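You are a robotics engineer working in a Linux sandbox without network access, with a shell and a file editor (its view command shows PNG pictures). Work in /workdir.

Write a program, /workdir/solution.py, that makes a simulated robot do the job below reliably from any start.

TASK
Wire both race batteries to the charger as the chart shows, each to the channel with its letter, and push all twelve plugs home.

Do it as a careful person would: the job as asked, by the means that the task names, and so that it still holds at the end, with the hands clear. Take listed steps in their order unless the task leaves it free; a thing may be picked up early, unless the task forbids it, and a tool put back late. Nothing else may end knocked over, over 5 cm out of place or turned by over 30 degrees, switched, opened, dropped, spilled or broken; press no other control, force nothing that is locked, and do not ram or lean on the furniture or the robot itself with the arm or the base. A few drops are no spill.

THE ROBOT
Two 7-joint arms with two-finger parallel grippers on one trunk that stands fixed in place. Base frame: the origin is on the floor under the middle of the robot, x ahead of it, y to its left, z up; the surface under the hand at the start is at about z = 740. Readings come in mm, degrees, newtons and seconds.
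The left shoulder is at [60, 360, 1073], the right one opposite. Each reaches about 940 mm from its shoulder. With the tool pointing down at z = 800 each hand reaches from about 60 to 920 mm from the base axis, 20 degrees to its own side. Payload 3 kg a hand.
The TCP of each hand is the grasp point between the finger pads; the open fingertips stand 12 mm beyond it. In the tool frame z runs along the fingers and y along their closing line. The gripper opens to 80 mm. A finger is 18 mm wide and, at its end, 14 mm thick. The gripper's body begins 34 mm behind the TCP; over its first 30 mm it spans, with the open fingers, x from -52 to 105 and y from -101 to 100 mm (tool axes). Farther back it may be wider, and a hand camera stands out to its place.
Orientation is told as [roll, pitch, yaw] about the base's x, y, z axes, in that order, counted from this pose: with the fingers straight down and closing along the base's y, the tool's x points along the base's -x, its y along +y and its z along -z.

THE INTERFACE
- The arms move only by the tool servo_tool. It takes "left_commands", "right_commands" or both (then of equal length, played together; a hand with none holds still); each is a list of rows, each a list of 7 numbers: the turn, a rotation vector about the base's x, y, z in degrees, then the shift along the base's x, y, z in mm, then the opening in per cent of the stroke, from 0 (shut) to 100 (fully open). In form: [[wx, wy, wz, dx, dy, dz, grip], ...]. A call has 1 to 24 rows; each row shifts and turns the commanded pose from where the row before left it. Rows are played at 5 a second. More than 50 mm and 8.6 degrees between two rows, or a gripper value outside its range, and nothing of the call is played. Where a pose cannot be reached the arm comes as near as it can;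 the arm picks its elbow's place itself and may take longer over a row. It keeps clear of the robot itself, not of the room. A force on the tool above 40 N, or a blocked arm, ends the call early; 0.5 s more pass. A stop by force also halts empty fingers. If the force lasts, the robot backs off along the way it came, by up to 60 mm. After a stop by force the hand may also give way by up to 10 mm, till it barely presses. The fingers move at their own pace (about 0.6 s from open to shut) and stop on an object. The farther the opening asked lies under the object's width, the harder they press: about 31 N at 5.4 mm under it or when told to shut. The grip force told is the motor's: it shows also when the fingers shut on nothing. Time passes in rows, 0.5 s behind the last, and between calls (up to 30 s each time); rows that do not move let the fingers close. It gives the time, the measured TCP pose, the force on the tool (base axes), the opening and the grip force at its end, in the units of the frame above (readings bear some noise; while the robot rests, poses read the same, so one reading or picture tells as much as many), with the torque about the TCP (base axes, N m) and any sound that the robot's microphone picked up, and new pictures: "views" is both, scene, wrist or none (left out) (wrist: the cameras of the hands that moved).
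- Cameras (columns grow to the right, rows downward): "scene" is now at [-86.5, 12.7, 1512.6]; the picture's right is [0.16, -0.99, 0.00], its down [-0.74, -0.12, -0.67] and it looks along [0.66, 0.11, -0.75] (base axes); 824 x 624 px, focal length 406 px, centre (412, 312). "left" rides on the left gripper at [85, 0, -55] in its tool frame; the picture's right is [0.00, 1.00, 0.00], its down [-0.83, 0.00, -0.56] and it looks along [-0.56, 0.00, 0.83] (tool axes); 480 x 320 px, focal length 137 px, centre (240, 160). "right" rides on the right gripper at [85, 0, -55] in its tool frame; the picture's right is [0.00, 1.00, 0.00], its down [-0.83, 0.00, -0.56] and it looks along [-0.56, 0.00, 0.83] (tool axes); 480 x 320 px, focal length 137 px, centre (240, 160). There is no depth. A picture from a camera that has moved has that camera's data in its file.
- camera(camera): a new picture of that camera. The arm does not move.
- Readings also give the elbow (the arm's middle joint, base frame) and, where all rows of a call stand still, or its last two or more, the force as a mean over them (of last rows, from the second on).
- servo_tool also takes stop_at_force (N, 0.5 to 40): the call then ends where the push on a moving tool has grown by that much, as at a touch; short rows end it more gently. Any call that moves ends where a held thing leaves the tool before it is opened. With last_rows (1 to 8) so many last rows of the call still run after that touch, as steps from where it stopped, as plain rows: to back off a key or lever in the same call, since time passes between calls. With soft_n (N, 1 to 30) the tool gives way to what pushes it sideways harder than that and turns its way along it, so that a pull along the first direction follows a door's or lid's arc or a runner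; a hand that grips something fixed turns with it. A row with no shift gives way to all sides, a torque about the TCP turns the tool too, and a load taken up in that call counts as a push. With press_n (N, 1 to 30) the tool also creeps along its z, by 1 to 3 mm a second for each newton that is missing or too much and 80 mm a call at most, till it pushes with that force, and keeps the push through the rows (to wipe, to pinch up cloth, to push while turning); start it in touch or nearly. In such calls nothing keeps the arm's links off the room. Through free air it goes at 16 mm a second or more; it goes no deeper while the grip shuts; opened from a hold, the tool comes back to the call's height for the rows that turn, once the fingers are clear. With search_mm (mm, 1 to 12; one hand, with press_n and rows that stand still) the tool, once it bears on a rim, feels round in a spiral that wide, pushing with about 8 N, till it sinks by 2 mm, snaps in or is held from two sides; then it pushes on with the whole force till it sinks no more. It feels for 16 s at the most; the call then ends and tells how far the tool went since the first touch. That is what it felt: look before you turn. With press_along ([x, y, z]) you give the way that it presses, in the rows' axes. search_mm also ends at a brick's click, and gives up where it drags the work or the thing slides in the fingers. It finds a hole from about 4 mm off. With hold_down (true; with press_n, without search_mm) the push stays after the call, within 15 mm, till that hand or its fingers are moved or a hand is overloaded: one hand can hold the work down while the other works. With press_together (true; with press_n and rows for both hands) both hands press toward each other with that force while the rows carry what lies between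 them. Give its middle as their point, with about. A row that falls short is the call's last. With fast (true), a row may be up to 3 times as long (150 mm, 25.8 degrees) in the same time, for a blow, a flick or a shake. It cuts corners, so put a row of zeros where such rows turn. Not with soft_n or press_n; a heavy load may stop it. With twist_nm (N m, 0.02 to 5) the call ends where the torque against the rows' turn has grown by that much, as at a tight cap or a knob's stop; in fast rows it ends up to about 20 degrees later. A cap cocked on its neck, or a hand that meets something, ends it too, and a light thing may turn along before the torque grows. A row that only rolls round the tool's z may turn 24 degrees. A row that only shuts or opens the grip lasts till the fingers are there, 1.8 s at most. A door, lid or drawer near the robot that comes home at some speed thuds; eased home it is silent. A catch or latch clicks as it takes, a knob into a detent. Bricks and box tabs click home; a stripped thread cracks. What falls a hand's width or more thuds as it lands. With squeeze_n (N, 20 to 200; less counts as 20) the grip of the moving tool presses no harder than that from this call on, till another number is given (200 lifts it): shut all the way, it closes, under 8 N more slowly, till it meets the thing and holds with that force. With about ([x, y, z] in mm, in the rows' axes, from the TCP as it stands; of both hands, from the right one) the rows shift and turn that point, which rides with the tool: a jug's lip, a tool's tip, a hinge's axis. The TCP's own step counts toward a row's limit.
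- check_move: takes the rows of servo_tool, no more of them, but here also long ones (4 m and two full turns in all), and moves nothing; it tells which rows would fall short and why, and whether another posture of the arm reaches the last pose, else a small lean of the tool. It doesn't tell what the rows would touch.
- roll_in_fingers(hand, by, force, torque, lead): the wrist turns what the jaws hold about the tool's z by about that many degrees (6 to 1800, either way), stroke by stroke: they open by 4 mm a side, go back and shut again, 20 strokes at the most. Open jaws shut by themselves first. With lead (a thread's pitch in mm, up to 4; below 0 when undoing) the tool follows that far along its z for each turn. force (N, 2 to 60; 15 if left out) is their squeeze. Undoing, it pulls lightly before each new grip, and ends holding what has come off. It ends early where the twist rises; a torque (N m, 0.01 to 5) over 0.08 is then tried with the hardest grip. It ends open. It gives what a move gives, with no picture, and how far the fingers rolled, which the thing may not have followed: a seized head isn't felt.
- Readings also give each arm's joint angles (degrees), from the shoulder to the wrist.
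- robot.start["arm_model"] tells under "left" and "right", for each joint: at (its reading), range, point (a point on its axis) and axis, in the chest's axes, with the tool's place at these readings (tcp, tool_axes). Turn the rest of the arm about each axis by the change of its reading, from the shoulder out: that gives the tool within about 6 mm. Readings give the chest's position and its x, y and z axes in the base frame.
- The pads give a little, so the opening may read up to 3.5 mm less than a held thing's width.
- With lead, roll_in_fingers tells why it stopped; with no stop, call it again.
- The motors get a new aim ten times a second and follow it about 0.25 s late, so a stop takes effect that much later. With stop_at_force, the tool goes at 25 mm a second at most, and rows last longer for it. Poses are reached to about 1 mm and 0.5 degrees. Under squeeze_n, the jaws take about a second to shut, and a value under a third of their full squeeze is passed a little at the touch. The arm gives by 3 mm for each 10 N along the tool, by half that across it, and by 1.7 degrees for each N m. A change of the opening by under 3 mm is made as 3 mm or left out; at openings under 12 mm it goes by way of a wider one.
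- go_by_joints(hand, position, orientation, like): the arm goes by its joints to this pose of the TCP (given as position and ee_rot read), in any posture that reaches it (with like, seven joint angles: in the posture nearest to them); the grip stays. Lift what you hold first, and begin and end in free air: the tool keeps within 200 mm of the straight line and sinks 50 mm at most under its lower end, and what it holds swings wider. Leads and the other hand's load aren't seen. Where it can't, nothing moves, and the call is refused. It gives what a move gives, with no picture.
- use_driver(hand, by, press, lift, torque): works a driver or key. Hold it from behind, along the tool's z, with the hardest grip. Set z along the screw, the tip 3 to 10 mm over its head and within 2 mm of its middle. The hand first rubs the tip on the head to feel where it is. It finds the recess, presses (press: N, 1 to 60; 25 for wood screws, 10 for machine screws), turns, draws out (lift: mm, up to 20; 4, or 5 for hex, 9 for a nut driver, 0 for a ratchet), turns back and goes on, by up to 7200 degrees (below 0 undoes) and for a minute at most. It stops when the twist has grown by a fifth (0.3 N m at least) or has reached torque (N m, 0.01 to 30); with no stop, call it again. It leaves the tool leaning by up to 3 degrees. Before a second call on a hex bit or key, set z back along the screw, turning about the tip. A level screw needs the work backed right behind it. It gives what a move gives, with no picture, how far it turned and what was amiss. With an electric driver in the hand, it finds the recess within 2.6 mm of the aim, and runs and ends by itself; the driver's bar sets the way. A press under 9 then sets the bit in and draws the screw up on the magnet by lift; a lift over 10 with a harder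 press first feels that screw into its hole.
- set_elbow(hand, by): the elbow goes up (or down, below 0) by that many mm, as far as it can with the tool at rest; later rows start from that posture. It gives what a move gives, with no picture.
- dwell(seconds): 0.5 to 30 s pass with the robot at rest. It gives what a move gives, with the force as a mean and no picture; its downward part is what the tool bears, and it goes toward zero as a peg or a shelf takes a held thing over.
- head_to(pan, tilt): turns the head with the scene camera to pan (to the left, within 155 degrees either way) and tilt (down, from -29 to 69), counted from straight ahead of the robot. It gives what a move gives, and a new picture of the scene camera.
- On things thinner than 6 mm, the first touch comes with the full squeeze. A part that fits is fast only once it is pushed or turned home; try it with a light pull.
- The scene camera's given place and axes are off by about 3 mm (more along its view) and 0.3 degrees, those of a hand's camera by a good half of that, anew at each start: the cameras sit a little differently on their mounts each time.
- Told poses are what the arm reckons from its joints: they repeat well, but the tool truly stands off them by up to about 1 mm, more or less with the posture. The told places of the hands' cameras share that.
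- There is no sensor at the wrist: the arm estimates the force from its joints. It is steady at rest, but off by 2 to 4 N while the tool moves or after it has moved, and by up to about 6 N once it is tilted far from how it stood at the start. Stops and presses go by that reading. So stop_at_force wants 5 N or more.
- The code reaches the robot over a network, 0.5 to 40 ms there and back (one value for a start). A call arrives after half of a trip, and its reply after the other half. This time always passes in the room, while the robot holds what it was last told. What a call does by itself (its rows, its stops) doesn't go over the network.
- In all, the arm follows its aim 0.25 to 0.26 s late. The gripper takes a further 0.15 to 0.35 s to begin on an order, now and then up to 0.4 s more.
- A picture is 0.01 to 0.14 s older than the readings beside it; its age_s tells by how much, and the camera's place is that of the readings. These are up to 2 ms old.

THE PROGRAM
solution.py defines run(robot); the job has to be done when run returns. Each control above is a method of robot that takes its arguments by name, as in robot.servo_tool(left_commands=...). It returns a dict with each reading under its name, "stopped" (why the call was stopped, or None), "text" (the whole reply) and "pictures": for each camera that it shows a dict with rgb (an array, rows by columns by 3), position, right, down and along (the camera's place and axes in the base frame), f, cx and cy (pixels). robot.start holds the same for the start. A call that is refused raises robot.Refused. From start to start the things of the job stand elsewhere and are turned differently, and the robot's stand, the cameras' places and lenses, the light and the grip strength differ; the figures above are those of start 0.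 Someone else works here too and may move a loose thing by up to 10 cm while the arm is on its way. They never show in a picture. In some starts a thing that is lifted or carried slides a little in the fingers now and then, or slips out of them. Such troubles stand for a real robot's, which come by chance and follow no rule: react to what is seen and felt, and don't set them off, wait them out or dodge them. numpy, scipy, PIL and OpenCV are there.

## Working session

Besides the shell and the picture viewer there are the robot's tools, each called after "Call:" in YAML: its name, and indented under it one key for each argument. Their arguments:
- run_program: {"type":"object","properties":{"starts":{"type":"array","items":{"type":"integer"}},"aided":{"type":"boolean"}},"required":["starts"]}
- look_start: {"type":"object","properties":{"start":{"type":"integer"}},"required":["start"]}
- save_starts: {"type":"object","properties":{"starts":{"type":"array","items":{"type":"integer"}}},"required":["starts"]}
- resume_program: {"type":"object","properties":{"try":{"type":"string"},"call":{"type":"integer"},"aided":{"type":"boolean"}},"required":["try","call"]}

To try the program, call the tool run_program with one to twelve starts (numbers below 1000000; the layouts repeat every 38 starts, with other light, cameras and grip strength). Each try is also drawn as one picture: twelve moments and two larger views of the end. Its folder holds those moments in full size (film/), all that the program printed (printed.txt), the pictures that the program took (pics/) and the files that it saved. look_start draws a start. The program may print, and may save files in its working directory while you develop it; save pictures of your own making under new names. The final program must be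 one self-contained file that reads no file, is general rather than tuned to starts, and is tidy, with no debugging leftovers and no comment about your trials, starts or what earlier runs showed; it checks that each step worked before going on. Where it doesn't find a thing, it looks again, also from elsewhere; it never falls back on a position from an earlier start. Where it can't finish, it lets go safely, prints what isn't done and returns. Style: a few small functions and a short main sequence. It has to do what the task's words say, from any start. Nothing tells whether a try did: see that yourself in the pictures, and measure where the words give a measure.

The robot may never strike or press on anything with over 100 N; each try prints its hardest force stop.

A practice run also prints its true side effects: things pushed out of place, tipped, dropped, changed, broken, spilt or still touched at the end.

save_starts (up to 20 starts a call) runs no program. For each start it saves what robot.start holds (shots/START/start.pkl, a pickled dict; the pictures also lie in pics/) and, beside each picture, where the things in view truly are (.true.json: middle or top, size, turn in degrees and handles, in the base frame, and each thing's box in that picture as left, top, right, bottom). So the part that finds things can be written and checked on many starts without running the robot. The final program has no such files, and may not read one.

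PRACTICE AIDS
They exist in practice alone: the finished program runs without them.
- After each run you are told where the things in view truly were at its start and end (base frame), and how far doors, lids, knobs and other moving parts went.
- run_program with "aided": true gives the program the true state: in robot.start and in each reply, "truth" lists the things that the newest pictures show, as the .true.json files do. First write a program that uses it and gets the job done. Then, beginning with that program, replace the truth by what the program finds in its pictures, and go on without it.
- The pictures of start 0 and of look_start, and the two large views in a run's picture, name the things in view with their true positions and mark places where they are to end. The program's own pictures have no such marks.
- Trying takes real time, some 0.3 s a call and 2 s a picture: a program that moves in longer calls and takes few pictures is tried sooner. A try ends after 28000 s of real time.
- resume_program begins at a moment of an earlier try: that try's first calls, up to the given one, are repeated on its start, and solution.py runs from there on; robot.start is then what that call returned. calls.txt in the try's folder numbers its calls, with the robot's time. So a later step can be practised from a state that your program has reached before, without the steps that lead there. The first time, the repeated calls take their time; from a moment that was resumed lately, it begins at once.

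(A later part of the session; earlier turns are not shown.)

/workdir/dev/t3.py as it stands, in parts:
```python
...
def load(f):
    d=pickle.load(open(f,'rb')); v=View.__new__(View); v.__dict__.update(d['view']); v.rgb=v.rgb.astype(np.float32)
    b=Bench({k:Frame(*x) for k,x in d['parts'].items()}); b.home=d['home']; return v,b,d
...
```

```bash
cd /workdir; for r in 004_start0 005_start0 006_start0 007_start0 008_start0 009_start0 010_start0 012_start1 013_start1 014_start1 015_start1; do echo "== $r $(wc -l < runs/$r/calls.txt)"; grep -v '^ *$' runs/$r/printed.txt | cut -c1-150 | head -8; done; head -50 dev/e6.py
```

```text
== 004_start0 29
right go [ 480 -380 1030] -> [ 479.4 -380.  1030.6] [0.1, 0.0, 0.2] F [0.9 0.7 1.1] gap 79.9 t 1.9
taken
dict_keys(['stopped', 'text', 'taken', 'truth', 'pictures'])
[{'name': 'red lead', 'centre': [614.0, 372.0, 752.0], 'corners': [[626.0, 429.0, 751.0], [598.0, 429.0, 751.0], [591.0, 301.0, 754.0], [633.0, 300.0,
left go [640 280 850] -> [640.3 279.9 850.6] [0.0, 0.2, 0.0] F [-0.9 -0.1  0.9] gap 79.9 t 3.7
left go [690 280 800] -> [690.6 280.1 799.9] [0.0, 0.2, 0.0] F [-2.3 -0.4  1.5] gap 79.9 t 4.7
left go [690 280 800] -> [689.2 279.6 799.7] [-0.1, -0.3, -90.1] F [-0.6 -0.2  0.3] gap 79.9 t 7.7
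left go [690 280 830] -> [690.2 280.7 829.5] [-0.1, -0.3, 0.4] F [-0.9  0.2 -0.6] gap 79.9 t 10.7
== 005_start0 24
right go [ 480 -380 1030] -> [ 479.2 -380.5 1030.3] [0.1, 0.0, 0.1] F [0.6 0.4 1. ] gap 79.9 t 1.9
left go [720  62 900] -> [719.7  61.7 899.4] [0.0, -19.8, 0.2] F [-2.4 -0.3  0.4] gap 79.9 t 4.6
left go [700  62 830] -> [700.3  62.1 829.7] [-0.3, 14.9, -0.3] F [-0.8  1.1  0.9] gap 79.9 t 6.4
left go [660 110 810] -> [659.6 110.2 810.6] [0.1, -20.2, 0.0] F [-1.4  0.7 -0.2] gap 79.9 t 8.1
left go [660 110 810] -> [659.6 110.3 809.8] [-0.2, -39.8, 0.2] F [-1.5 -2.2  0.2] gap 79.9 t 9.4
left go [660 110 860] -> [660.5 110.  860.5] [0.1, 0.0, -0.3] F [-0.4  0.5  1. ] gap 79.9 t 11.1
left go [700 300 860] -> [699.7 300.  860. ] [-0.1, 0.0, 0.1] F [-0.5  0.   1.2] gap 79.9 t 12.7
left go [700 320 800] -> [700.4 320.3 799.1] [0.4, -0.1, 90.2] F [-0.8 -0.1 -0.8] gap 79.9 t 15.6
== 006_start0 64
jaw 10 10.3 0.0
left go [662 345 880] -> [662.5 344.  880.5] [-0.1, 0.1, -90.3] F [-0.2 -0.3  0.9] gap 10.3 t 4.3
left go [662 345 800] -> [661.3 346.1 799.8] [0.1, 0.1, -89.6] F [-0.6  0.8  3. ] gap 10.3 t 5.4
left go [662 345 775] -> [662.3 344.7 775.2] [0.3, -0.4, -90.0] F [-0.8  0.9  1.3] gap 10.3 t 6.2
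STOP stopped in row 10 (left hand): the force on the tool changed by as much as was asked; the commanded pose now lies on the row's line, as far along
TOUCH camlow 0 [662.1 344.6 761.5] [-1.2 -1.  -0.1] [0.03, -0.12, 0.02] [-3.2, 38.6, 4.3, 113.6, -5.1, 27.8, -85.3]
left go [662.1 344.6 786.5] -> [661.4 344.7 785.9] [0.2, -0.4, -90.0] F [-0.8 -1.   0.7] gap 10.3 t 9.4
left go [662 345 800] -> [662.9 343.6 800.2] [-0.3, -14.6, -90.1] F [-0.8  0.1 -0.1] gap 10.3 t 11.1
== 007_start0 35
l go at [632.7 280.5 802.4] [-0.2, 0.3, -91.3] err [-0.4 -1.   0.2] [ 0.3  0.2 -0.3] F [-1.7 -0.4  0.7] gap 27.7 0.0 t 3.0
l go at [633.  281.1 762. ] [-0.2, 0.2, -91.0] err [-0.1 -0.4 -0.2] [0.2 0.2 0. ] F [ 0.   0.1 -0.3] gap 27.7 0.0 t 3.8
l   fine at [633.1 281.7 762.3] [0.5, -0.2, -91.0] err [-0.1 -0.2 -0.1] [-0.  -0.3  0. ] F [-1.2  0.2  0.2] gap 27.7 0.1 t 4.6
l jaw at [633.1 281.9 762.4] [0.5, -0.2, -91.0] err [-0.1  0.  -0. ] [-0.  -0.3  0. ] F [-1.4  0.6  0.3] gap 11.2 30.7 t 6.0
l go at [632.8 281.6 807.2] [0.1, -0.3, -91.0] err [-0.3  0.1  0. ] [-0.1  0.1  0. ] F [-0.6 -0.3 -0.6] gap 11.2 30.9 t 6.9
l go at [678.9 153.4 812.9] [-0.2, 0.0, -1.4] err [-0.1  0.7 -0.8] [-0.2  0.  -0.4] F [-1.8  0.  -0.5] gap 11.2 31.1 t 9.9
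l go at [678.7 152.7 788.8] [-0.1, -0.2, -0.8] err [-0.3 -0.   0.1] [-0.1 -0.2  0.2] F [-1.1 -0.3  0.3] gap 11.2 30.9 t 10.7
l go at [700.4 152.5 788.9] [-0.1, -0.1, -0.9] err [-0.6  0.2  0.2] [-0.1 -0.1  0.1] F [-1.   0.7 -0.1] gap 11.2 30.8 t 11.4
== 008_start0 121
r go at [ 499.2 -350.3 1000. ] [0.1, 0.0, 0.2] err [-0.8 -0.3  0. ] [ 0.1 -0.1  0.1] F [0.5 1.8 0.4] gap 79.9 0.0 t 1.7
l go at [591.4 282.7 837. ] [-0.1, 0.1, -91.2] err [ 0.3  0.2 -0.2] [ 0.1  0.1 -0.2] F [-2.7  0.3  1.6] gap 27.7 0.0 t 4.7
l go at [590.6 282.6 761.8] [-0.1, 0.1, -90.9] err [-0.5  0.1 -0.4] [0.1 0.1 0.1] F [-0.4  0.6 -0.4] gap 27.7 0.0 t 5.8
l jaw at [591.5 282.6 762.1] [-0.1, 0.1, -90.9] err [ 0.4  0.1 -0.1] [0.1 0.1 0.1] F [-1.   0.4  0.4] gap 11.2 30.9 t 7.1
l go at [590.6 282.8 821.8] [-0.2, 0.1, -90.9] err [-0.5  0.3 -0.4] [0.1 0.2 0.1] F [-1.2  1.   0.6] gap 11.2 31.1 t 8.1
l go at [678.6 153.6 823.3] [0.1, -0.3, -1.3] err [-0.4 -0.3 -0.4] [ 0.1 -0.3 -0.3] F [-0.4 -0.2  0.9] gap 11.2 30.7 t 11.1
l go at [692.3 153.  788.7] [-0.1, -0.2, -0.7] err [-0.7 -0.7  0. ] [-0.1 -0.2  0.3] F [ 0.7  0.5 -0.5] gap 11.2 31.3 t 11.8
l go at [700.8 153.4 788.6] [0.0, -0.1, -0.8] err [-0.2 -0.1 -0.1] [-0.  -0.1  0.2] F [-1.2  0.6  0.4] gap 11.2 31.2 t 12.6
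== 009_start0 60
jaw 11.2
   STOP the force on the tool changed by as much as was asked; the c
white off [0 0 0] tilt [0. 0. 0.] tip depth 1.4 moved [ 0.7 -0.3 -3.4] dF [ 0.  -0.3  3.4]
   STOP the force on the tool changed by as much as was asked; the c
white off [1.5 0.  0. ] tilt [0. 0. 0.] tip depth 1.4 moved [-0.5 -0.3 -3.4] dF [1.7 0.2 2.3]
   STOP the force on the tool changed by as much as was asked; the c
white off [-1.5  0.   0. ] tilt [0. 0. 0.] tip depth 0.5 moved [-0.2  0.1 -2.5] dF [-0.2  0.5  1.1]
   STOP the force on the tool changed by as much as was asked; the c
== 010_start0 7
ok {'stopped': None, 'text': 'every row is in reach', 'every row is in reach': '', 'truth': [{'name': 'red lead', 'centre': [614.0, 372.0, 752.0], 'co
far {'stopped': None, 'text': 'left hand would fall short: row 1, 2 (row 1: the arm is stretched; short by 33.0 mm and 4.0 degrees; no clear posture r
yaw {'stopped': None, 'text': 'left hand would fall short: row 2 (row 2: joint 7 at its end (1 is at the shoulder); short by 0.0 mm and 9.0 degrees; a
front high {'stopped': None, 'text': 'every row is in reach', 'every row is in reach': '', 'truth': [{'name': 'red lead', 'centre': [614.0, 372.0, 752
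side high {'stopped': None, 'text': 'every row is in reach', 'every row is in reach': '', 'truth': [{'name': 'red lead', 'centre': [614.0, 372.0, 752.
other hand {'stopped': None, 'text': 'left hand would fall short: row 2 (row 2: the arm would meet the other arm; short by 60.0 mm and 0.0 degrees; no
clock: 1.0
left_position: [523.8, 341.1, 1000.7]
== 012_start1 46
41.9 L [666.8, 184.2, 792.2] [0.2, -1.1, -88.6] [2.3, 0.4, 0.4] [324.9, 346.0, 1263.9] R [757.7, -134.1, 821.8] [-0.8, -45.1, 91.4] [-6.8, -1.8, 23.6]
44.5 L [674.5, 81.4, 829.5] [0.0, -0.9, -40.6] [1.4, 0.2, -2.0] [313.9, 280.1, 1262.0] R [757.8, -134.2, 821.8] [-0.9, -45.2, 91.5] [-9.3, -5.2, 32.6]
45.4 L [676.7, 51.5, 831.2] [-0.1, -0.5, -26.8] [0.5, 0.9, 0.6] [314.1, 260.0, 1252.0] R [757.8, -134.2, 821.9] [-0.9, -45.2, 91.5] [-4.2, -0.3, 23.2]
46.3 L [677.2, 36.7, 831.7] [-0.2, -0.6, -20.1] [1.0, 0.0, 0.8] [313.9, 251.0, 1247.2] R [757.8, -134.2, 821.8] [-0.9, -45.1, 91.4] [-5.9, -3.6, 25.8]
47.7 L [679.0, 22.3, 832.1] [0.2, -0.5, -13.1] [1.1, 0.0, -1.9] [314.2, 240.1, 1239.9] R [757.9, -134.2, 821.8] [-0.9, -45.1, 91.4] [-6.2, -3.9, 25.8]
48.6 L [680.1, 7.5, 833.0] [0.1, -0.4, -6.3] [1.1, -0.1, -0.1] [313.1, 231.1, 1233.9] R [757.9, -134.2, 821.9] [-0.9, -45.1, 91.4] [-2.5, -1.0, 20.2] 
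49.5 L [681.6, -7.3, 834.4] [0.0, 0.0, 0.5] [2.3, 1.1, -2.1] [313.2, 222.1, 1226.0] R [757.9, -134.2, 821.8] [-0.9, -45.1, 91.4] [2.5, 3.4, 12.5] [359
== 013_start1 108
   STOP  the force on the tool changed by as much as was asked; the 
r touch at [ 756.6 -134.2  821.9] [-0.1, -44.9, 90.6] err [0. 0. 0.] [0. 0. 0.] F [1.1 1.2 0.7] gap 0.0 23.4 t 11.3
pos 45 0 [756.5, -134.5, 821.9] mean [-1.2  0.7  7.3] sd [0.7 0.6 1.4] [6.3 6.  6.4 9.6 8.1]
pos 45 1 [756.6, -134.6, 821.9] mean [-2.1 -0.  10.6] sd [2.  1.6 3.1] [11.8  5.3 11.7 14.5  9.7]
pos 45 2 [756.9, -134.7, 821.9] mean [-2.4  0.3 13.6] sd [2.4 1.6 3.5] [14.7 16.  16.7  6.9 13.5]
   STOP  the force on the tool changed by as much as was asked; the 
r touch at [ 756.3 -127.2  822.1] [0.1, -35.4, 90.7] err [0. 0. 0.] [0. 0. 0.] F [0.  1.1 3. ] gap 0.0 23.5 t 28.3
pos 35 0 [756.0, -126.6, 822.1] mean [-1.1  0.4  8. ] sd [1.2 0.8 2.6] [10.3 11.9  6.6  5.6  5.6]
== 014_start1 38
41.9 L [666.8, 184.2, 792.2] [0.2, -1.1, -88.6] [2.3, 0.4, 0.4] [324.9, 346.0, 1263.9] R [757.7, -134.1, 821.8] [-0.8, -45.1, 91.4] [-6.8, -1.8, 23.6]
42.6 L [667.3, 183.8, 791.5] [0.2, -1.1, -88.6] [1.1, -1.1, -0.3] [324.9, 346.0, 1263.9] R [756.4, -133.6, 827.6] [-0.5, -45.1, 91.2] [-0.1, 0.6, -1.1
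46.2 L [680.7, -8.1, 833.6] [0.0, -0.2, 0.4] [1.2, 0.1, -0.2] [313.1, 222.0, 1226.9] R [756.4, -133.7, 827.7] [-0.5, -45.2, 91.2] [0.6, 0.7, 0.3] [358
== 015_start1 45
41.9 L [666.8, 184.2, 792.2] [0.2, -1.1, -88.6] [2.3, 0.4, 0.4] 11.2 R [757.7, -134.1, 821.8] [-0.8, -45.1, 91.4] [-6.8, -1.8, 23.6] [360.0, -350.9, 1
45.8 L [680.5, -7.8, 834.3] [0.1, -0.2, 0.3] [1.5, -0.3, -1.6] 11.2 R [757.8, -134.2, 821.8] [-0.9, -45.1, 91.5] [-6.6, -2.6, 26.1] [360.0, -350.9, 12
47.1 L [676.9, 39.4, 834.3] [0.0, 0.0, -20.8] [1.5, -1.1, -0.5] 11.2 R [757.8, -134.2, 821.8] [-0.9, -45.1, 91.5] [-2.5, 0.0, 21.7] [360.0, -350.9, 12
48.4 L [681.0, -6.9, 834.2] [-0.1, -0.1, 0.6] [1.7, 0.0, 0.0] 11.2 R [757.9, -134.2, 821.8] [-0.9, -45.0, 91.4] [2.5, 3.7, 13.0] [360.0, -350.9, 1202.
49.9 L [677.8, 39.7, 833.4] [-0.1, -0.2, -20.6] [1.1, -0.4, 1.1] 11.2 R [757.9, -134.2, 821.8] [-0.9, -45.2, 91.5] [-4.0, -1.0, 24.5] [360.1, -352.0, 
51.2 L [680.8, -7.5, 834.7] [0.0, -0.2, 0.4] [0.9, 1.1, 0.4] 11.2 R [757.9, -134.2, 821.9] [-0.9, -45.1, 91.5] [-3.6, -0.2, 22.8] [360.1, -352.0, 1202
52.6 L [678.1, 40.1, 833.9] [0.0, -0.1, -20.7] [0.8, -1.1, 0.6] 11.2 R [758.0, -134.2, 821.8] [-0.9, -45.1, 91.5] [-0.7, 1.2, 20.0] [360.1, -352.0, 12
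53.9 L [681.0, -7.2, 834.4] [-0.1, -0.1, 0.4] [2.7, 0.7, 0.1] 11.2 R [758.0, -134.2, 821.9] [-0.9, -45.1, 91.4] [-3.0, -1.2, 20.6] [360.1, -352.0, 120
import time
def rot(ax,deg): return Rot.from_rotvec(np.array(ax,float)*deg,degrees=True).as_matrix()
def pick(A,c,heading,white,h):
    d=hd(heading); sh=np.array(c,float)+(12.5 if white else 9.5)*d
    p,R=tool(sh,plugR(d,UP),h); A.grip=28/.8
    A.go(p+[0,0,75],R); A.go(p+[0,0,8],R); A.fine(p,R,1); A.pic(); A.jaw(0,1); assert A.gap>9
    A.go(p+[0,0,70]); A.pic()
def probe(A,S,Rp,h,nose,off,tilt,tag):
    a=Rp[:,0]; Rt=rot(tilt/ max(1e-9,np.linalg.norm(tilt)),np.linalg.norm(tilt))@Rp
    tip=np.array(S)+off-a*2; p,R=tool(tip-Rt[:,0]*nose,Rt,h)
    A.fine(p,R,1); F0=A.F.copy()
    A.go(p+Rt[:,0]*(nose+1),step=3,stop_at_force=8)
    print(tag,'off',off,'tilt',tilt,'tip depth %.1f'%((A.p-p)@a-2),'moved',A.p-p,'dF',A.F-F0)
    A.go(p,R)
def home(A,S,Rp,h,nose):
    a=Rp[:,0]; ph,R=tool(S,Rp,h); A.fine(ph-a*(nose+2),R,1); F0=A.F.copy()
    A.go(ph-a*2,step=4)
    for i in range(9):
        r=A.go(A.cp+a*1.0); print('  depth %.1f cmd %.1f'%((A.p-ph)@a,(A.cp-ph)@a),'dF',A.F-F0)
        if r.get('heard') or (A.F-F0)@a<-28: break
    A.go(A.p); A.jaw(19,1)
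def run(robot):
    L=Arm(robot,'left'); Rr=Arm(robot,'right'); A=np.array
    if abs(L.p[0]-523.8)<.3 and abs(robot.start['pictures']['scene']['f']-406.5)<.2:
        Rr.go([500,-350,1000])
        h=hold(48,True,19); pick(L,[689,279,754.5],-91,True,h)
        S=A([614.8,127.5,774.4]); Rp=plugR(-UP,hd(89))
        L.go([690,300,880],rpy(0,0,0)); p,R=tool(S+UP*50,Rp,h); L.go(p,R); L.pic()
        for off,t in [((0,0,0),(0,0,0)),((1.5,0,0),(0,0,0)),((-1.5,0,0),(0,0,0)),((3,0,0),(0,0,0)),((0,1.5,0),(0,0,0)),((0,-1.5,0),(0,0,0)),((0,3,0),(0,0,0)),((0,0,0),(0,0,12)),((0,0,0),(10,0,0))]:
            probe(L,S,Rp,h,8,A(off),A(t,float),'white')
        home(L,S,Rp,h,8); L.go(L.p-L.R[:,2]*40); L.pic(); truth(robot,col='white')
        L.go([560,300,950],rpy(0,0,0)); L.pic()
    else:
        Rr.jaw(0); R=rot([1,0,0],35)@rpy(0,0,90)
        Rr.go([760,-150,950],R); Rr.go([765,-32,835],R); Rr.go([765,-32,812],R,step=3,stop_at_force=6); Rr.say('touch')
        Rr.play([[0]*7]*3,press_n=22,press_along=[0,0,-1],hold_down=True); Rr.say('hold')
        h=hold(0,False); a=hd(-1); Rp=plugR(a,UP)
        for c,S,w in [([591,278,754.5],[732,153,781],False),([689,279,754.5],[730.5,89,781],True)]:
            pick(L,c,-91,w,h); nose=8 if w else 14; S=A(S,float)
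            p,R=tool(S-a*(nose+20),Rp,h); L.go(p+[0,0,45],R,step=20); L.go(p,R)
            if not w:
                for off,t in [((0,0,0),(0,0,0)),((0,2,0),(0,0,0)),((0,-2,0),(0,0,0)),((0,0,2),(0,0,0)),((0,0,-2),(0,0,0)),((0,0,3.5),(0,0,0)),((0,0,0),(0,-10,0))]:
                    probe(L,S,Rp,h,14,A(off),A(t,float),'red')
            home(L,S,Rp,h,nose); L.go(L.p-a*4+[0,0,80]); L.go([690,290,930],rpy(0,0,0)); truth(robot,'left')
            print('holder',L.r['right_position'],L.r['right_wrist_force'])
```

View /workdir/runs/018_start2/film.png

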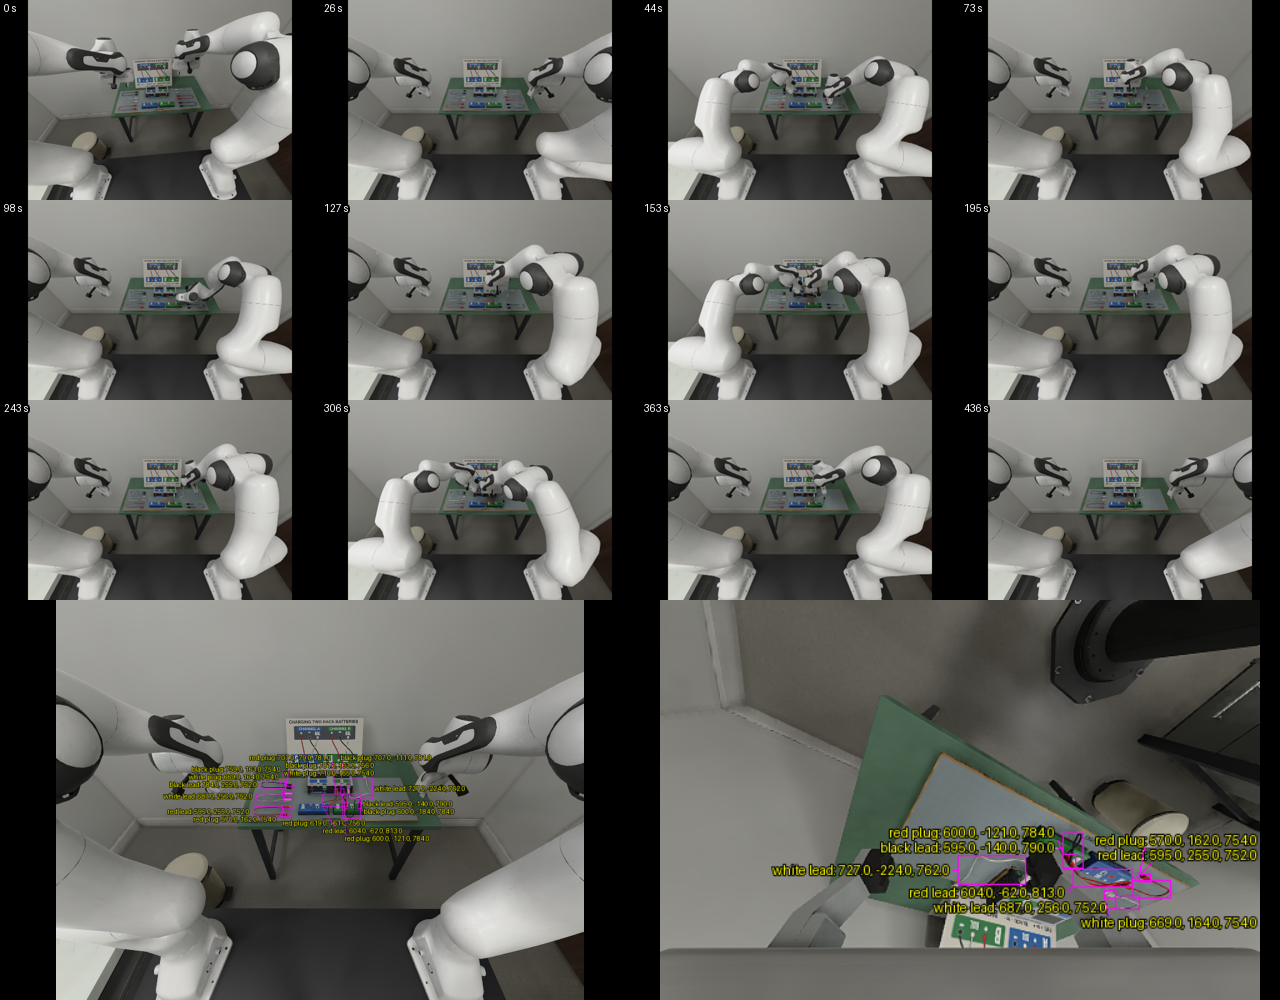

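```bash
cd /workdir; grep -v '^ *$' runs/009_start0/printed.txt | cut -c1-200 | tail -32; ls runs/009_start0/pics runs/008_start0/pics; cat dev/mont.py; grep -v '^ *$' runs/008_start0/printed.txt | grep -v " go at\| fine at" | cut -c1-170 | head -50
```

```text
   STOP the force on the tool changed by as much as was asked; the c
white off [-1.5  0.   0. ] tilt [0. 0. 0.] tip depth 0.5 moved [-0.2  0.1 -2.5] dF [-0.2  0.5  1.1]
   STOP the force on the tool changed by as much as was asked; the c
white off [3 0 0] tilt [0. 0. 0.] tip depth 0.3 moved [ 0.2 -0.  -2.3] dF [0.7 0.8 0.2]
   STOP the force on the tool changed by as much as was asked; the c
white off [0.  1.5 0. ] tilt [0. 0. 0.] tip depth 0.4 moved [-0.1 -0.1 -2.4] dF [0.4 1.4 0.1]
   STOP the force on the tool changed by as much as was asked; the c
white off [ 0.  -1.5  0. ] tilt [0. 0. 0.] tip depth 1.7 moved [ 0.5  0.9 -3.7] dF [ 2.  -0.1  1.8]
   STOP the force on the tool changed by as much as was asked; the c
white off [0 3 0] tilt [0. 0. 0.] tip depth 0.2 moved [ 0.2 -0.  -2.2] dF [ 0.2  1.2 -0.1]
   STOP the force on the tool changed by as much as was asked; the c
white off [0 0 0] tilt [ 0.  0. 12.] tip depth 0.9 moved [ 0.2 -0.6 -2.9] dF [-1.2  0.   3. ]
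   STOP the force on the tool changed by as much as was asked; the c
white off [0 0 0] tilt [10.  0.  0.] tip depth 1.7 moved [ 0.5  0.2 -3.7] dF [ 0.5 -0.7  1.7]
  depth -4.3 cmd -1.0 dF [-1.9  1.1  9.3]
  depth -3.7 cmd 0.0 dF [-2.   1.4 10.5]
  depth -3.5 cmd 1.0 dF [-2.4  1.4 12.5]
   EXTRA {'heard': 'snap'}
  depth -0.1 cmd 2.0 dF [-0.6  1.9  6.2]
jaw 19.3
Traceback (most recent call last):
  File "solution.py", line 84, in run
    home(L,S,Rp,h,8); L.go(L.p-L.R[:,2]*40); L.pic(); truth(robot,col='white')
                                                      ~~~~~^^^^^^^^^^^^^^^^^^^
  File "solution.py", line 50, in truth
    t=robot.camera(camera=cam)['truth']
      ~~~~~~~~~~~~~~~~~~~~~~~~^^^^^^^^^
KeyError: 'truth'
runs/008_start0/pics:
000_left.json
000_left.png
000_right.json
000_right.png
000_scene.json
000_scene.png
028_left.json
028_left.png
056_left.json
056_left.png
084_left.json
084_left.png
108_right.json
108_right.png
126_right.json
126_right.png
142_right.json
142_right.png
144_scene.json
144_scene.png

runs/009_start0/pics:
000_left.json
000_left.png
000_right.json
000_right.png
000_scene.json
000_scene.png
007_left.json
007_left.png
010_left.json
010_left.png
014_left.json
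014_left.png
069_left.json
069_left.png
070_scene.json
070_scene.png
import sys
from PIL import Image, ImageDraw
def mont(files,out,cols=2,scale=2,crop=None):
    ims=[Image.open(f).convert('RGB') for f in files]
    if crop: ims=[i.crop(crop) for i in ims]
    ims=[i.resize((int(i.width*scale),int(i.height*scale)),Image.BICUBIC) for i in ims]
    w=max(i.width for i in ims);h=max(i.height for i in ims)
    W=Image.new('RGB',(w*cols,h*((len(ims)+cols-1)//cols)))
    for k,i in enumerate(ims):
        ImageDraw.Draw(i).text((3,3),files[k].split('/')[-1],fill=(255,255,0))
        W.paste(i,((k%cols)*w,(k//cols)*h))
    W.save(out)
if __name__=='__main__':
    crop=None if sys.argv[4]=='-' else tuple(int(x) for x in sys.argv[4].split(','))
    mont(sys.argv[5:],sys.argv[1],int(sys.argv[2]),float(sys.argv[3]),crop)
l jaw at [591.5 282.6 762.1] [-0.1, 0.1, -90.9] err [ 0.4  0.1 -0.1] [0.1 0.1 0.1] F [-1.   0.4  0.4] gap 11.2 30.9 t 7.1
   EXTRA {'the left tool went since the first touch': [4.8, 0.0, 0.2], 'stopped in row 3 (left hand)': 'it sank and bears again, or is held from two sides; the commanded 
   STOP stopped in row 3 (left hand): it sank and bears again, or is held from two sides; the commanded pose is now the measured one
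l search at [714.6 153.5 788.1] [0.2, 0.3, -0.5] err [0. 0. 0.] [0. 0. 0.] F [-2.2  0.3  0. ] gap 11.2 31.0 t 20.3
['clock: 20.3', 'left_position: [714.6, 153.5, 788.1]', 'left_ee_rot: [0.2, 0.3, -0.5]'] depth -3.40607609893987
l in -3.4 at [714.6 153.5 788.1] [0.2, 0.4, -0.5] err [-1.5  0.   0. ] [0.  0.1 0. ] F [-6.5  0.1  0.4] gap 11.2 30.8 t 21.0
l in -3.4 at [714.6 153.4 788.2] [0.3, 0.5, -0.5] err [-3.  -0.   0.1] [ 0.1  0.2 -0. ] F [-13.8   3.1   5. ] gap 11.2 31.0 t 21.7
l in -3.4 at [715.2 153.3 788.1] [0.3, 0.7, -0.5] err [-3.9 -0.1  0. ] [ 0.1  0.4 -0. ] F [-16.1   2.6   4.8] gap 11.2 30.8 t 22.5
l in -2.8 at [716.1 153.1 787.9] [0.3, 0.7, -0.5] err [-4.5 -0.3 -0.2] [ 0.1  0.4 -0. ] F [-15.2   0.7   1.2] gap 11.2 30.9 t 23.2
l in -1.9 at [718.2 153.  787.8] [0.3, 0.7, -0.6] err [-3.9 -0.4 -0.3] [ 0.1  0.4 -0.1] F [-16.7   2.    4.5] gap 11.2 30.8 t 24.0
l in 0.2 at [721.3 152.4 787.8] [0.2, 0.7, -0.6] err [-2.3 -0.9 -0.3] [ 0.   0.4 -0.1] F [-10.9   0.7   1.6] gap 11.2 30.6 t 24.7
l in 3.3 at [721.3 152.4 787.7] [0.2, 0.6, -0.6] err [-3.8 -0.9 -0.4] [ 0.   0.3 -0.1] F [-13.9   0.8   3.1] gap 11.2 31.4 t 25.4
l in 3.3 at [723.3 152.5 787.7] [0.2, 0.6, -0.6] err [-3.3 -0.8 -0.4] [ 0.   0.3 -0.1] F [-10.7  -0.9   1.3] gap 11.2 31.2 t 26.2
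l in 5.3 at [723.6 152.4 787.7] [0.2, 0.7, -0.6] err [-4.5 -0.9 -0.4] [ 0.   0.4 -0.1] F [-13.3  -0.8   2. ] gap 11.2 30.9 t 26.9
l in 5.6 at [725.2 152.2 787.6] [0.2, 0.8, -0.7] err [-4.4 -1.  -0.5] [ 0.   0.5 -0.2] F [-17.    0.8   6.6] gap 11.2 31.2 t 27.6
l jaw at [725.2 152.2 787.7] [0.2, 0.9, -0.8] err [-4.4 -1.  -0.4] [ 0.   0.6 -0.3] F [-0.8  0.2  0.6] gap 20.2 0.0 t 29.9
    red plug [729.0, 153.0, 781.0] -92.0 90 {}
    red plug [678.0, 250.0, 755.0] -74.0 90 {}
    white plug [700.0, 279.0, 754.0] -179.0 90 {}
    white plug [742.0, 278.0, 754.0] -180.0 90 {}
    black plug [798.0, 273.0, 754.0] -179.0 90 {}
    black plug [839.0, 272.0, 754.0] -179.0 90 {}
    black plug [588.0, -150.0, 754.0] -3.0 90 {}
    black plug [630.0, -151.0, 754.0] -3.0 90 {}
    red plug [686.0, -153.0, 754.0] -3.0 90 {}
    red plug [728.0, -154.0, 754.0] -3.0 90 {}
l jaw at [793.2 277.7 773. ] [1.2, 0.0, -90.7] err [ 6.1 -0.8 10.8] [-0.  -1.2  0.3] F [ 7.1 -1.2 14. ] gap 0.0 24.5 t 37.6
   EXTRA {'the left tool went since the first touch': [1.3, -0.6, -1.1], 'stops so far': '1, the hardest at 40 N', 'stopped in row 3 (left hand)': 'the force on the tool 
   STOP stopped in row 3 (left hand): the force on the tool passed its limit at 40 N (the readings are from after the stop); the commanded pose is now the measured one
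l search at [733.2 122.6 788. ] [-2.4, -0.7, -1.5] err [0. 0. 0.] [0. 0. 0.] F [-0.5  0.8 -0.2] gap 9.7 1.2 t 53.0
['clock: 53.0', 'left_position: [733.2, 122.6, 788.0]', 'left_ee_rot: [-2.4, -0.7, -1.5]'] depth 15.715448247559424
   EXTRA {'stops so far': '1, the hardest at 40 N'}
l in 15.7 at [733.5 121.6 788.7] [-2.5, -0.8, -1.7] err [-1.2 -1.   0.7] [-0.1 -0.1 -0.2] F [-10.1   2.2   3.9] gap 0.0 0.1 t 53.7
   EXTRA {'stops so far': '1, the hardest at 40 N'}
l in 16.0 at [733.6 121.6 788.7] [-2.6, -0.9, -1.7] err [-2.6 -0.9  0.7] [-0.2 -0.2 -0.2] F [-15.7   4.1   7.1] gap 0.0 0.1 t 54.5
   EXTRA {'stops so far': '1, the hardest at 40 N'}
l in 16.1 at [733.7 121.5 788.7] [-2.7, -0.9, -1.7] err [-4.  -1.   0.7] [-0.3 -0.2 -0.2] F [-16.3   2.9   5. ] gap 0.0 0.1 t 55.2
   EXTRA {'stops so far': '1, the hardest at 40 N'}
l in 16.2 at [735.8 121.3 788.8] [-2.7, -1.0, -1.9] err [-3.4 -1.2  0.8] [-0.3 -0.3 -0.4] F [-16.9   2.7   5.2] gap 0.0 0.0 t 55.9
   EXTRA {'stops so far': '1, the hardest at 40 N'}
l in 18.3 at [737.9 120.8 788.7] [-2.6, -0.9, -1.9] err [-2.8 -1.7  0.7] [-0.2 -0.2 -0.4] F [-14.2   2.    6.7] gap 0.0 0.0 t 56.7
   EXTRA {'stops so far': '1, the hardest at 40 N'}
l in 20.4 at [739.1 120.6 788.8] [-2.6, -0.9, -1.9] err [-3.1 -1.8  0.8] [-0.2 -0.2 -0.4] F [-17.5   3.7   9.4] gap 0.0 0.1 t 57.4
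   EXTRA {'stops so far': '1, the hardest at 40 N'}
l in 21.6 at [740.  120.7 788.9] [-2.6, -0.9, -2.1] err [-3.7 -1.7  0.9] [-0.2 -0.2 -0.6] F [-16.4   1.4   5.8] gap 0.0 0.0 t 58.1
   EXTRA {'stops so far': '1, the hardest at 40 N'}
l in 22.5 at [741.7 120.4 789. ] [-2.6, -1.0, -2.0] err [-3.5 -2.   1. ] [-0.2 -0.3 -0.5] F [-15.4   0.5   6. ] gap 0.0 0.1 t 58.9
   EXTRA {'stops so far': '1, the hardest at 40 N'}
l in 24.3 at [743.5 120.6 789. ] [-2.6, -0.9, -2.0] err [-3.2 -1.8  1. ] [-0.2 -0.2 -0.5] F [-13.7   0.2   5.5] gap 0.0 0.2 t 59.6
   EXTRA {'stops so far': '1, the hardest at 40 N'}
```

View /workdir/v/m.png

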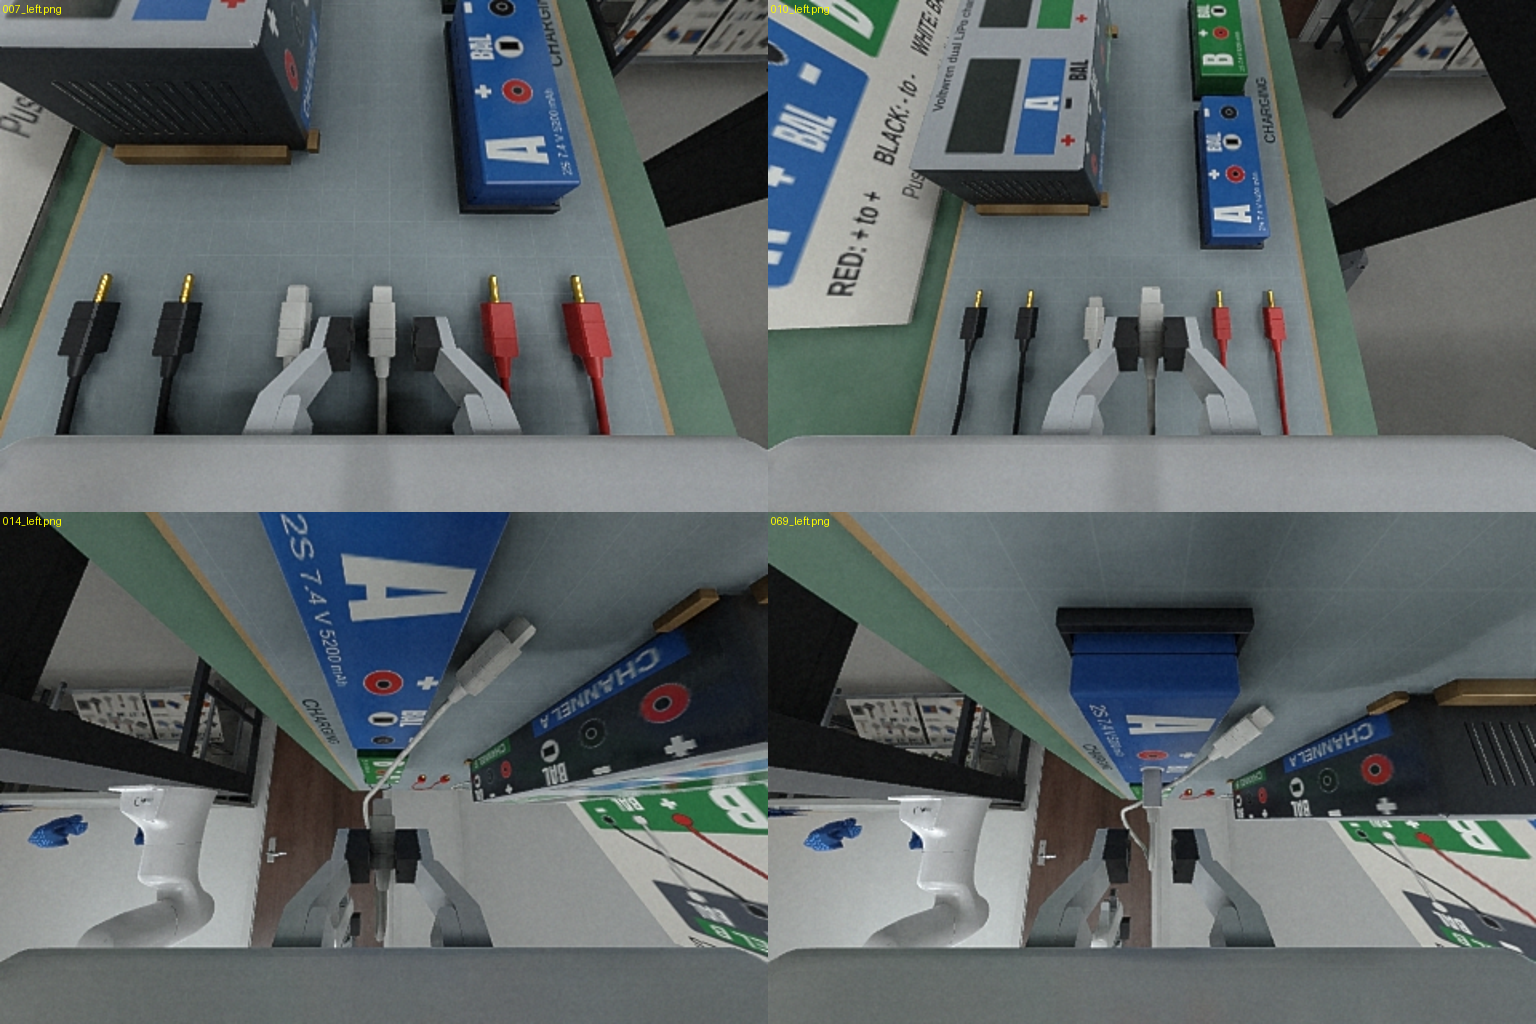

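View /workdir/v/m2.png

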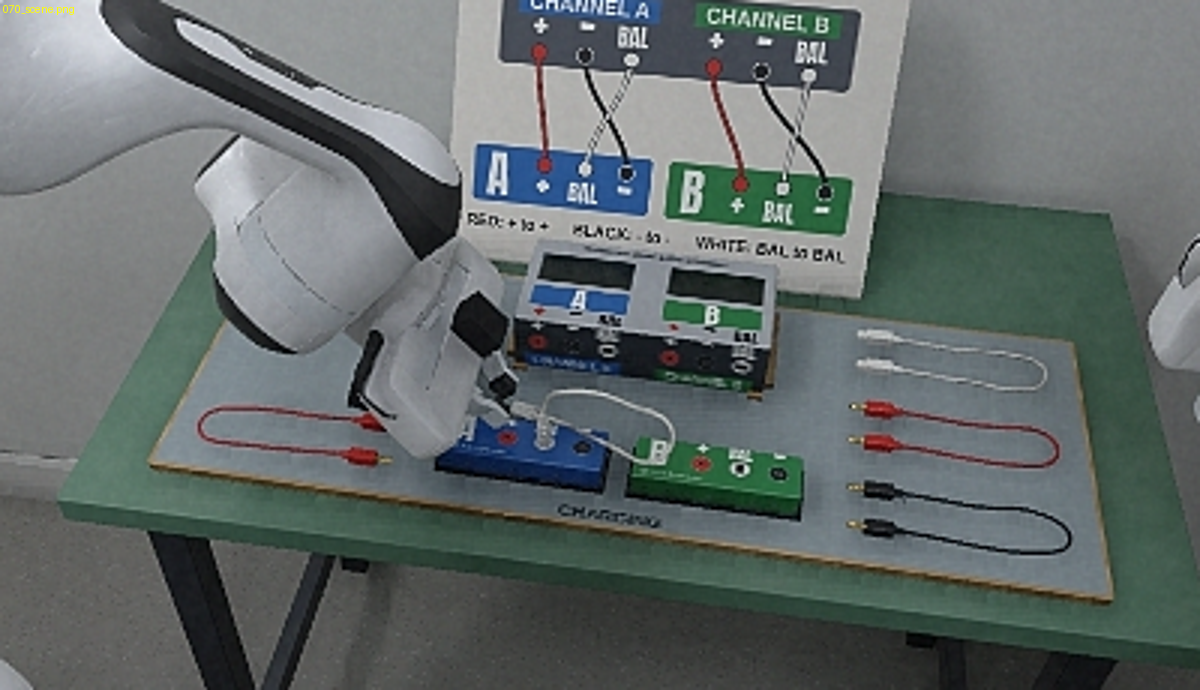

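```bash
cd /workdir; python3 -c "
import pickle,pprint
s=pickle.load(open('shots/0/start.pkl','rb')); pprint.pprint(s['arm_model']['left'],width=200,compact=True)
print([ (t['name'],t['centre'],t.get('size')) for t in __import__('json').load(open('shots/0/pics/000_scene.true.json')) ] if 0 else '')
"; ls shots/0 shots/0/pics; python3 -c "
import json
for t in json.load(open('/workdir/shots/0/pics/000_scene.true.json')): print({k:v for k,v in t.items() if k not in ('corners','box')}) if isinstance(t,dict) else print(t)
" | cut -c1-200 | head -30; cat dev/e7.py; grep -v '^ *$' runs/006_start0/printed.txt | grep TOUCH | cut -c1-150
```

```text
{'at': [1.2, -10.63, 1.1, 138.6, 0.25, 52.02, 2.14],
 'axis': [[0.0, 0.0, -1.0], [0.021, 0.9998, 0.0], [0.1844, -0.0039, -0.9828], [0.0398, 0.9992, 0.0035], [-0.7878, 0.0292, 0.6153], [0.0371, 0.9993, 0.0001], [-0.0001, -0.0001, 1.0]],
 'point': [[60.0, 360.0, 0.0], [60.0, 360.0, 0.0], [1.7, 361.2, 310.6], [82.8, 357.9, 325.8], [436.0, 344.5, 154.6], [436.0, 344.5, 154.6], [523.9, 341.2, 47.6]],
 'range': [[-164.0, 164.0], [-99.0, 99.0], [-164.0, 164.0], [6.0, 174.0], [-164.0, 164.0], [-33.0, 179.0], [-209.0, 119.0]],
 'slides': [False, False, False, False, False, False, False],
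 'tcp': [523.9, 341.2, -52.4],
 'tool_axes': [[-1.0, -0.0001, -0.0001], [-0.0001, 1.0, 0.0001], [0.0001, 0.0001, -1.0]]}

shots/0:
pics
start.pkl

shots/0/pics:
000_left.json
000_left.png
000_left.true.json
000_right.json
000_right.png
000_right.true.json
000_scene.json
000_scene.png
000_scene.true.json
time_s
things
def run(robot):
    L=Arm(robot,'left')
    def chk(tag,*path):
        p,R=L.cp,L.cR; rows=[]
        for q in path:
            Rq=rpy(0,q[4],q[3]); rows.append([*Rot.from_matrix(Rq@R.T).as_rotvec(degrees=True),*(np.array(q[:3])-p),50]); p,R=np.array(q[:3],float),Rq
        t=time.time(); r=robot.check_move(left_commands=[[float(x) for x in q] for q in rows]); print(tag,{k:v for k,v in r.items() if k!='pictures'})
    chk('ok',(650,250,860,-60,0),(650,250,760,-90,0))
    chk('far',(850,85,860,-60,0),(880,85,756,-90,0))
    chk('yaw',(650,250,860,80,0),(650,250,860,160,0))
    chk('front high',(615,130,860,-90,20),(615,130,860,-180,65),(615,130,793,-180,65))
    chk('side high',(615,130,860,45,20),(615,130,860,90,60),(615,130,793,90,60))
    chk('other hand',(559,0,1030,0,0),(559,-100,1030,0,0))
    r=L.play([[0,0,0,0,0,-20,100]],views='wrist'); print(r['text'])
TOUCH camlow 0 [662.1 344.6 761.5] [-1.2 -1.  -0.1] [0.03, -0.12, 0.02] [-3.2, 38.6, 4.3, 113.6, -5.1, 27.8, -85.3]
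TOUCH camlow 15 [662.4 346.7 763.2] [-0.1  1.4  0.9] [-0.05, 0.02, -0.03] [-18.1, 40.4, 17.1, 112.8, 8.0, 29.8, -101.8]
TOUCH camlow 22 [662.6 345.  763.7] [-0.4  1.9  0.5] [-0.18, -0.07, 0.08] [-24.3, 42.1, 22.6, 112.1, 13.2, 31.2, -108.2]
TOUCH camlow 30 [662.5 345.9 764.2] [-1.   1.9  1.2] [-0.21, -0.12, 0.1] [-31.0, 45.0, 27.9, 110.4, 18.3, 34.8, -115.1]
TOUCH camlow 40 [662.7 345.8 772.4] [-0.6  0.6  1.1] [-0.04, 0.03, 0.01] [-37.7, 47.9, 33.0, 108.5, 23.4, 40.4, -121.8]
TOUCH camlow 50 [662.4 345.5 790. ] [-0.5  1.3  0. ] [-0.08, 0.02, -0.03] [-43.4, 50.3, 37.1, 106.7, 27.8, 47.0, -126.3]
TOUCH camlow 65 [662.4 344.5 818.6] [-1.1  2.6 -1.1] [-0.1, -0.05, 0.11] [-50.0, 55.3, 41.6, 102.8, 33.0, 58.6, -130.4]
TOUCH camhigh 30 [661.4 381.2 764.1] [ 0.5  1.1 -0.7] [-0.02, 0.07, -0.04] [-13.3, 41.2, 6.0, 107.7, 39.3, 43.1, 49.8]
TOUCH camhigh 45 [662.4 379.7 763.9] [0.1 2.6 1.1] [-0.09, 0.08, 0.03] [-21.1, 45.6, 10.2, 102.8, 46.6, 54.5, 41.5]
TOUCH camhigh 55 [661.7 380.2 766.3] [-1.4  1.3  0.3] [0.0, 0.23, 0.07] [-25.6, 49.5, 12.1, 98.6, 49.5, 63.8, 38.4]
TOUCH camhigh 62 [663.2 379.6 773.7] [-1.2  2.6  0.8] [0.02, 0.05, 0.18] [-27.9, 51.5, 13.3, 96.3, 51.3, 69.0, 37.0]
TOUCH camhigh 70 [661.7 380.1 782.4] [0.1 3.  1.3] [-0.02, 0.16, 0.16] [-31.0, 54.4, 14.9, 93.6, 53.3, 76.0, 35.9]
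TOUCH camhigh 80 [662.  379.8 792.4] [-0.2  2.5 -0.9] [-0.02, 0.14, 0.27] [-34.2, 58.9, 16.8, 89.5, 55.4, 84.4, 35.5]
TOUCH camhigh 90 [662.4 379.7 800.6] [-1.7  3.2 -0.1] [0.08, 0.09, 0.29] [-36.7, 63.9, 18.8, 85.1, 57.3, 91.9, 35.9]
```

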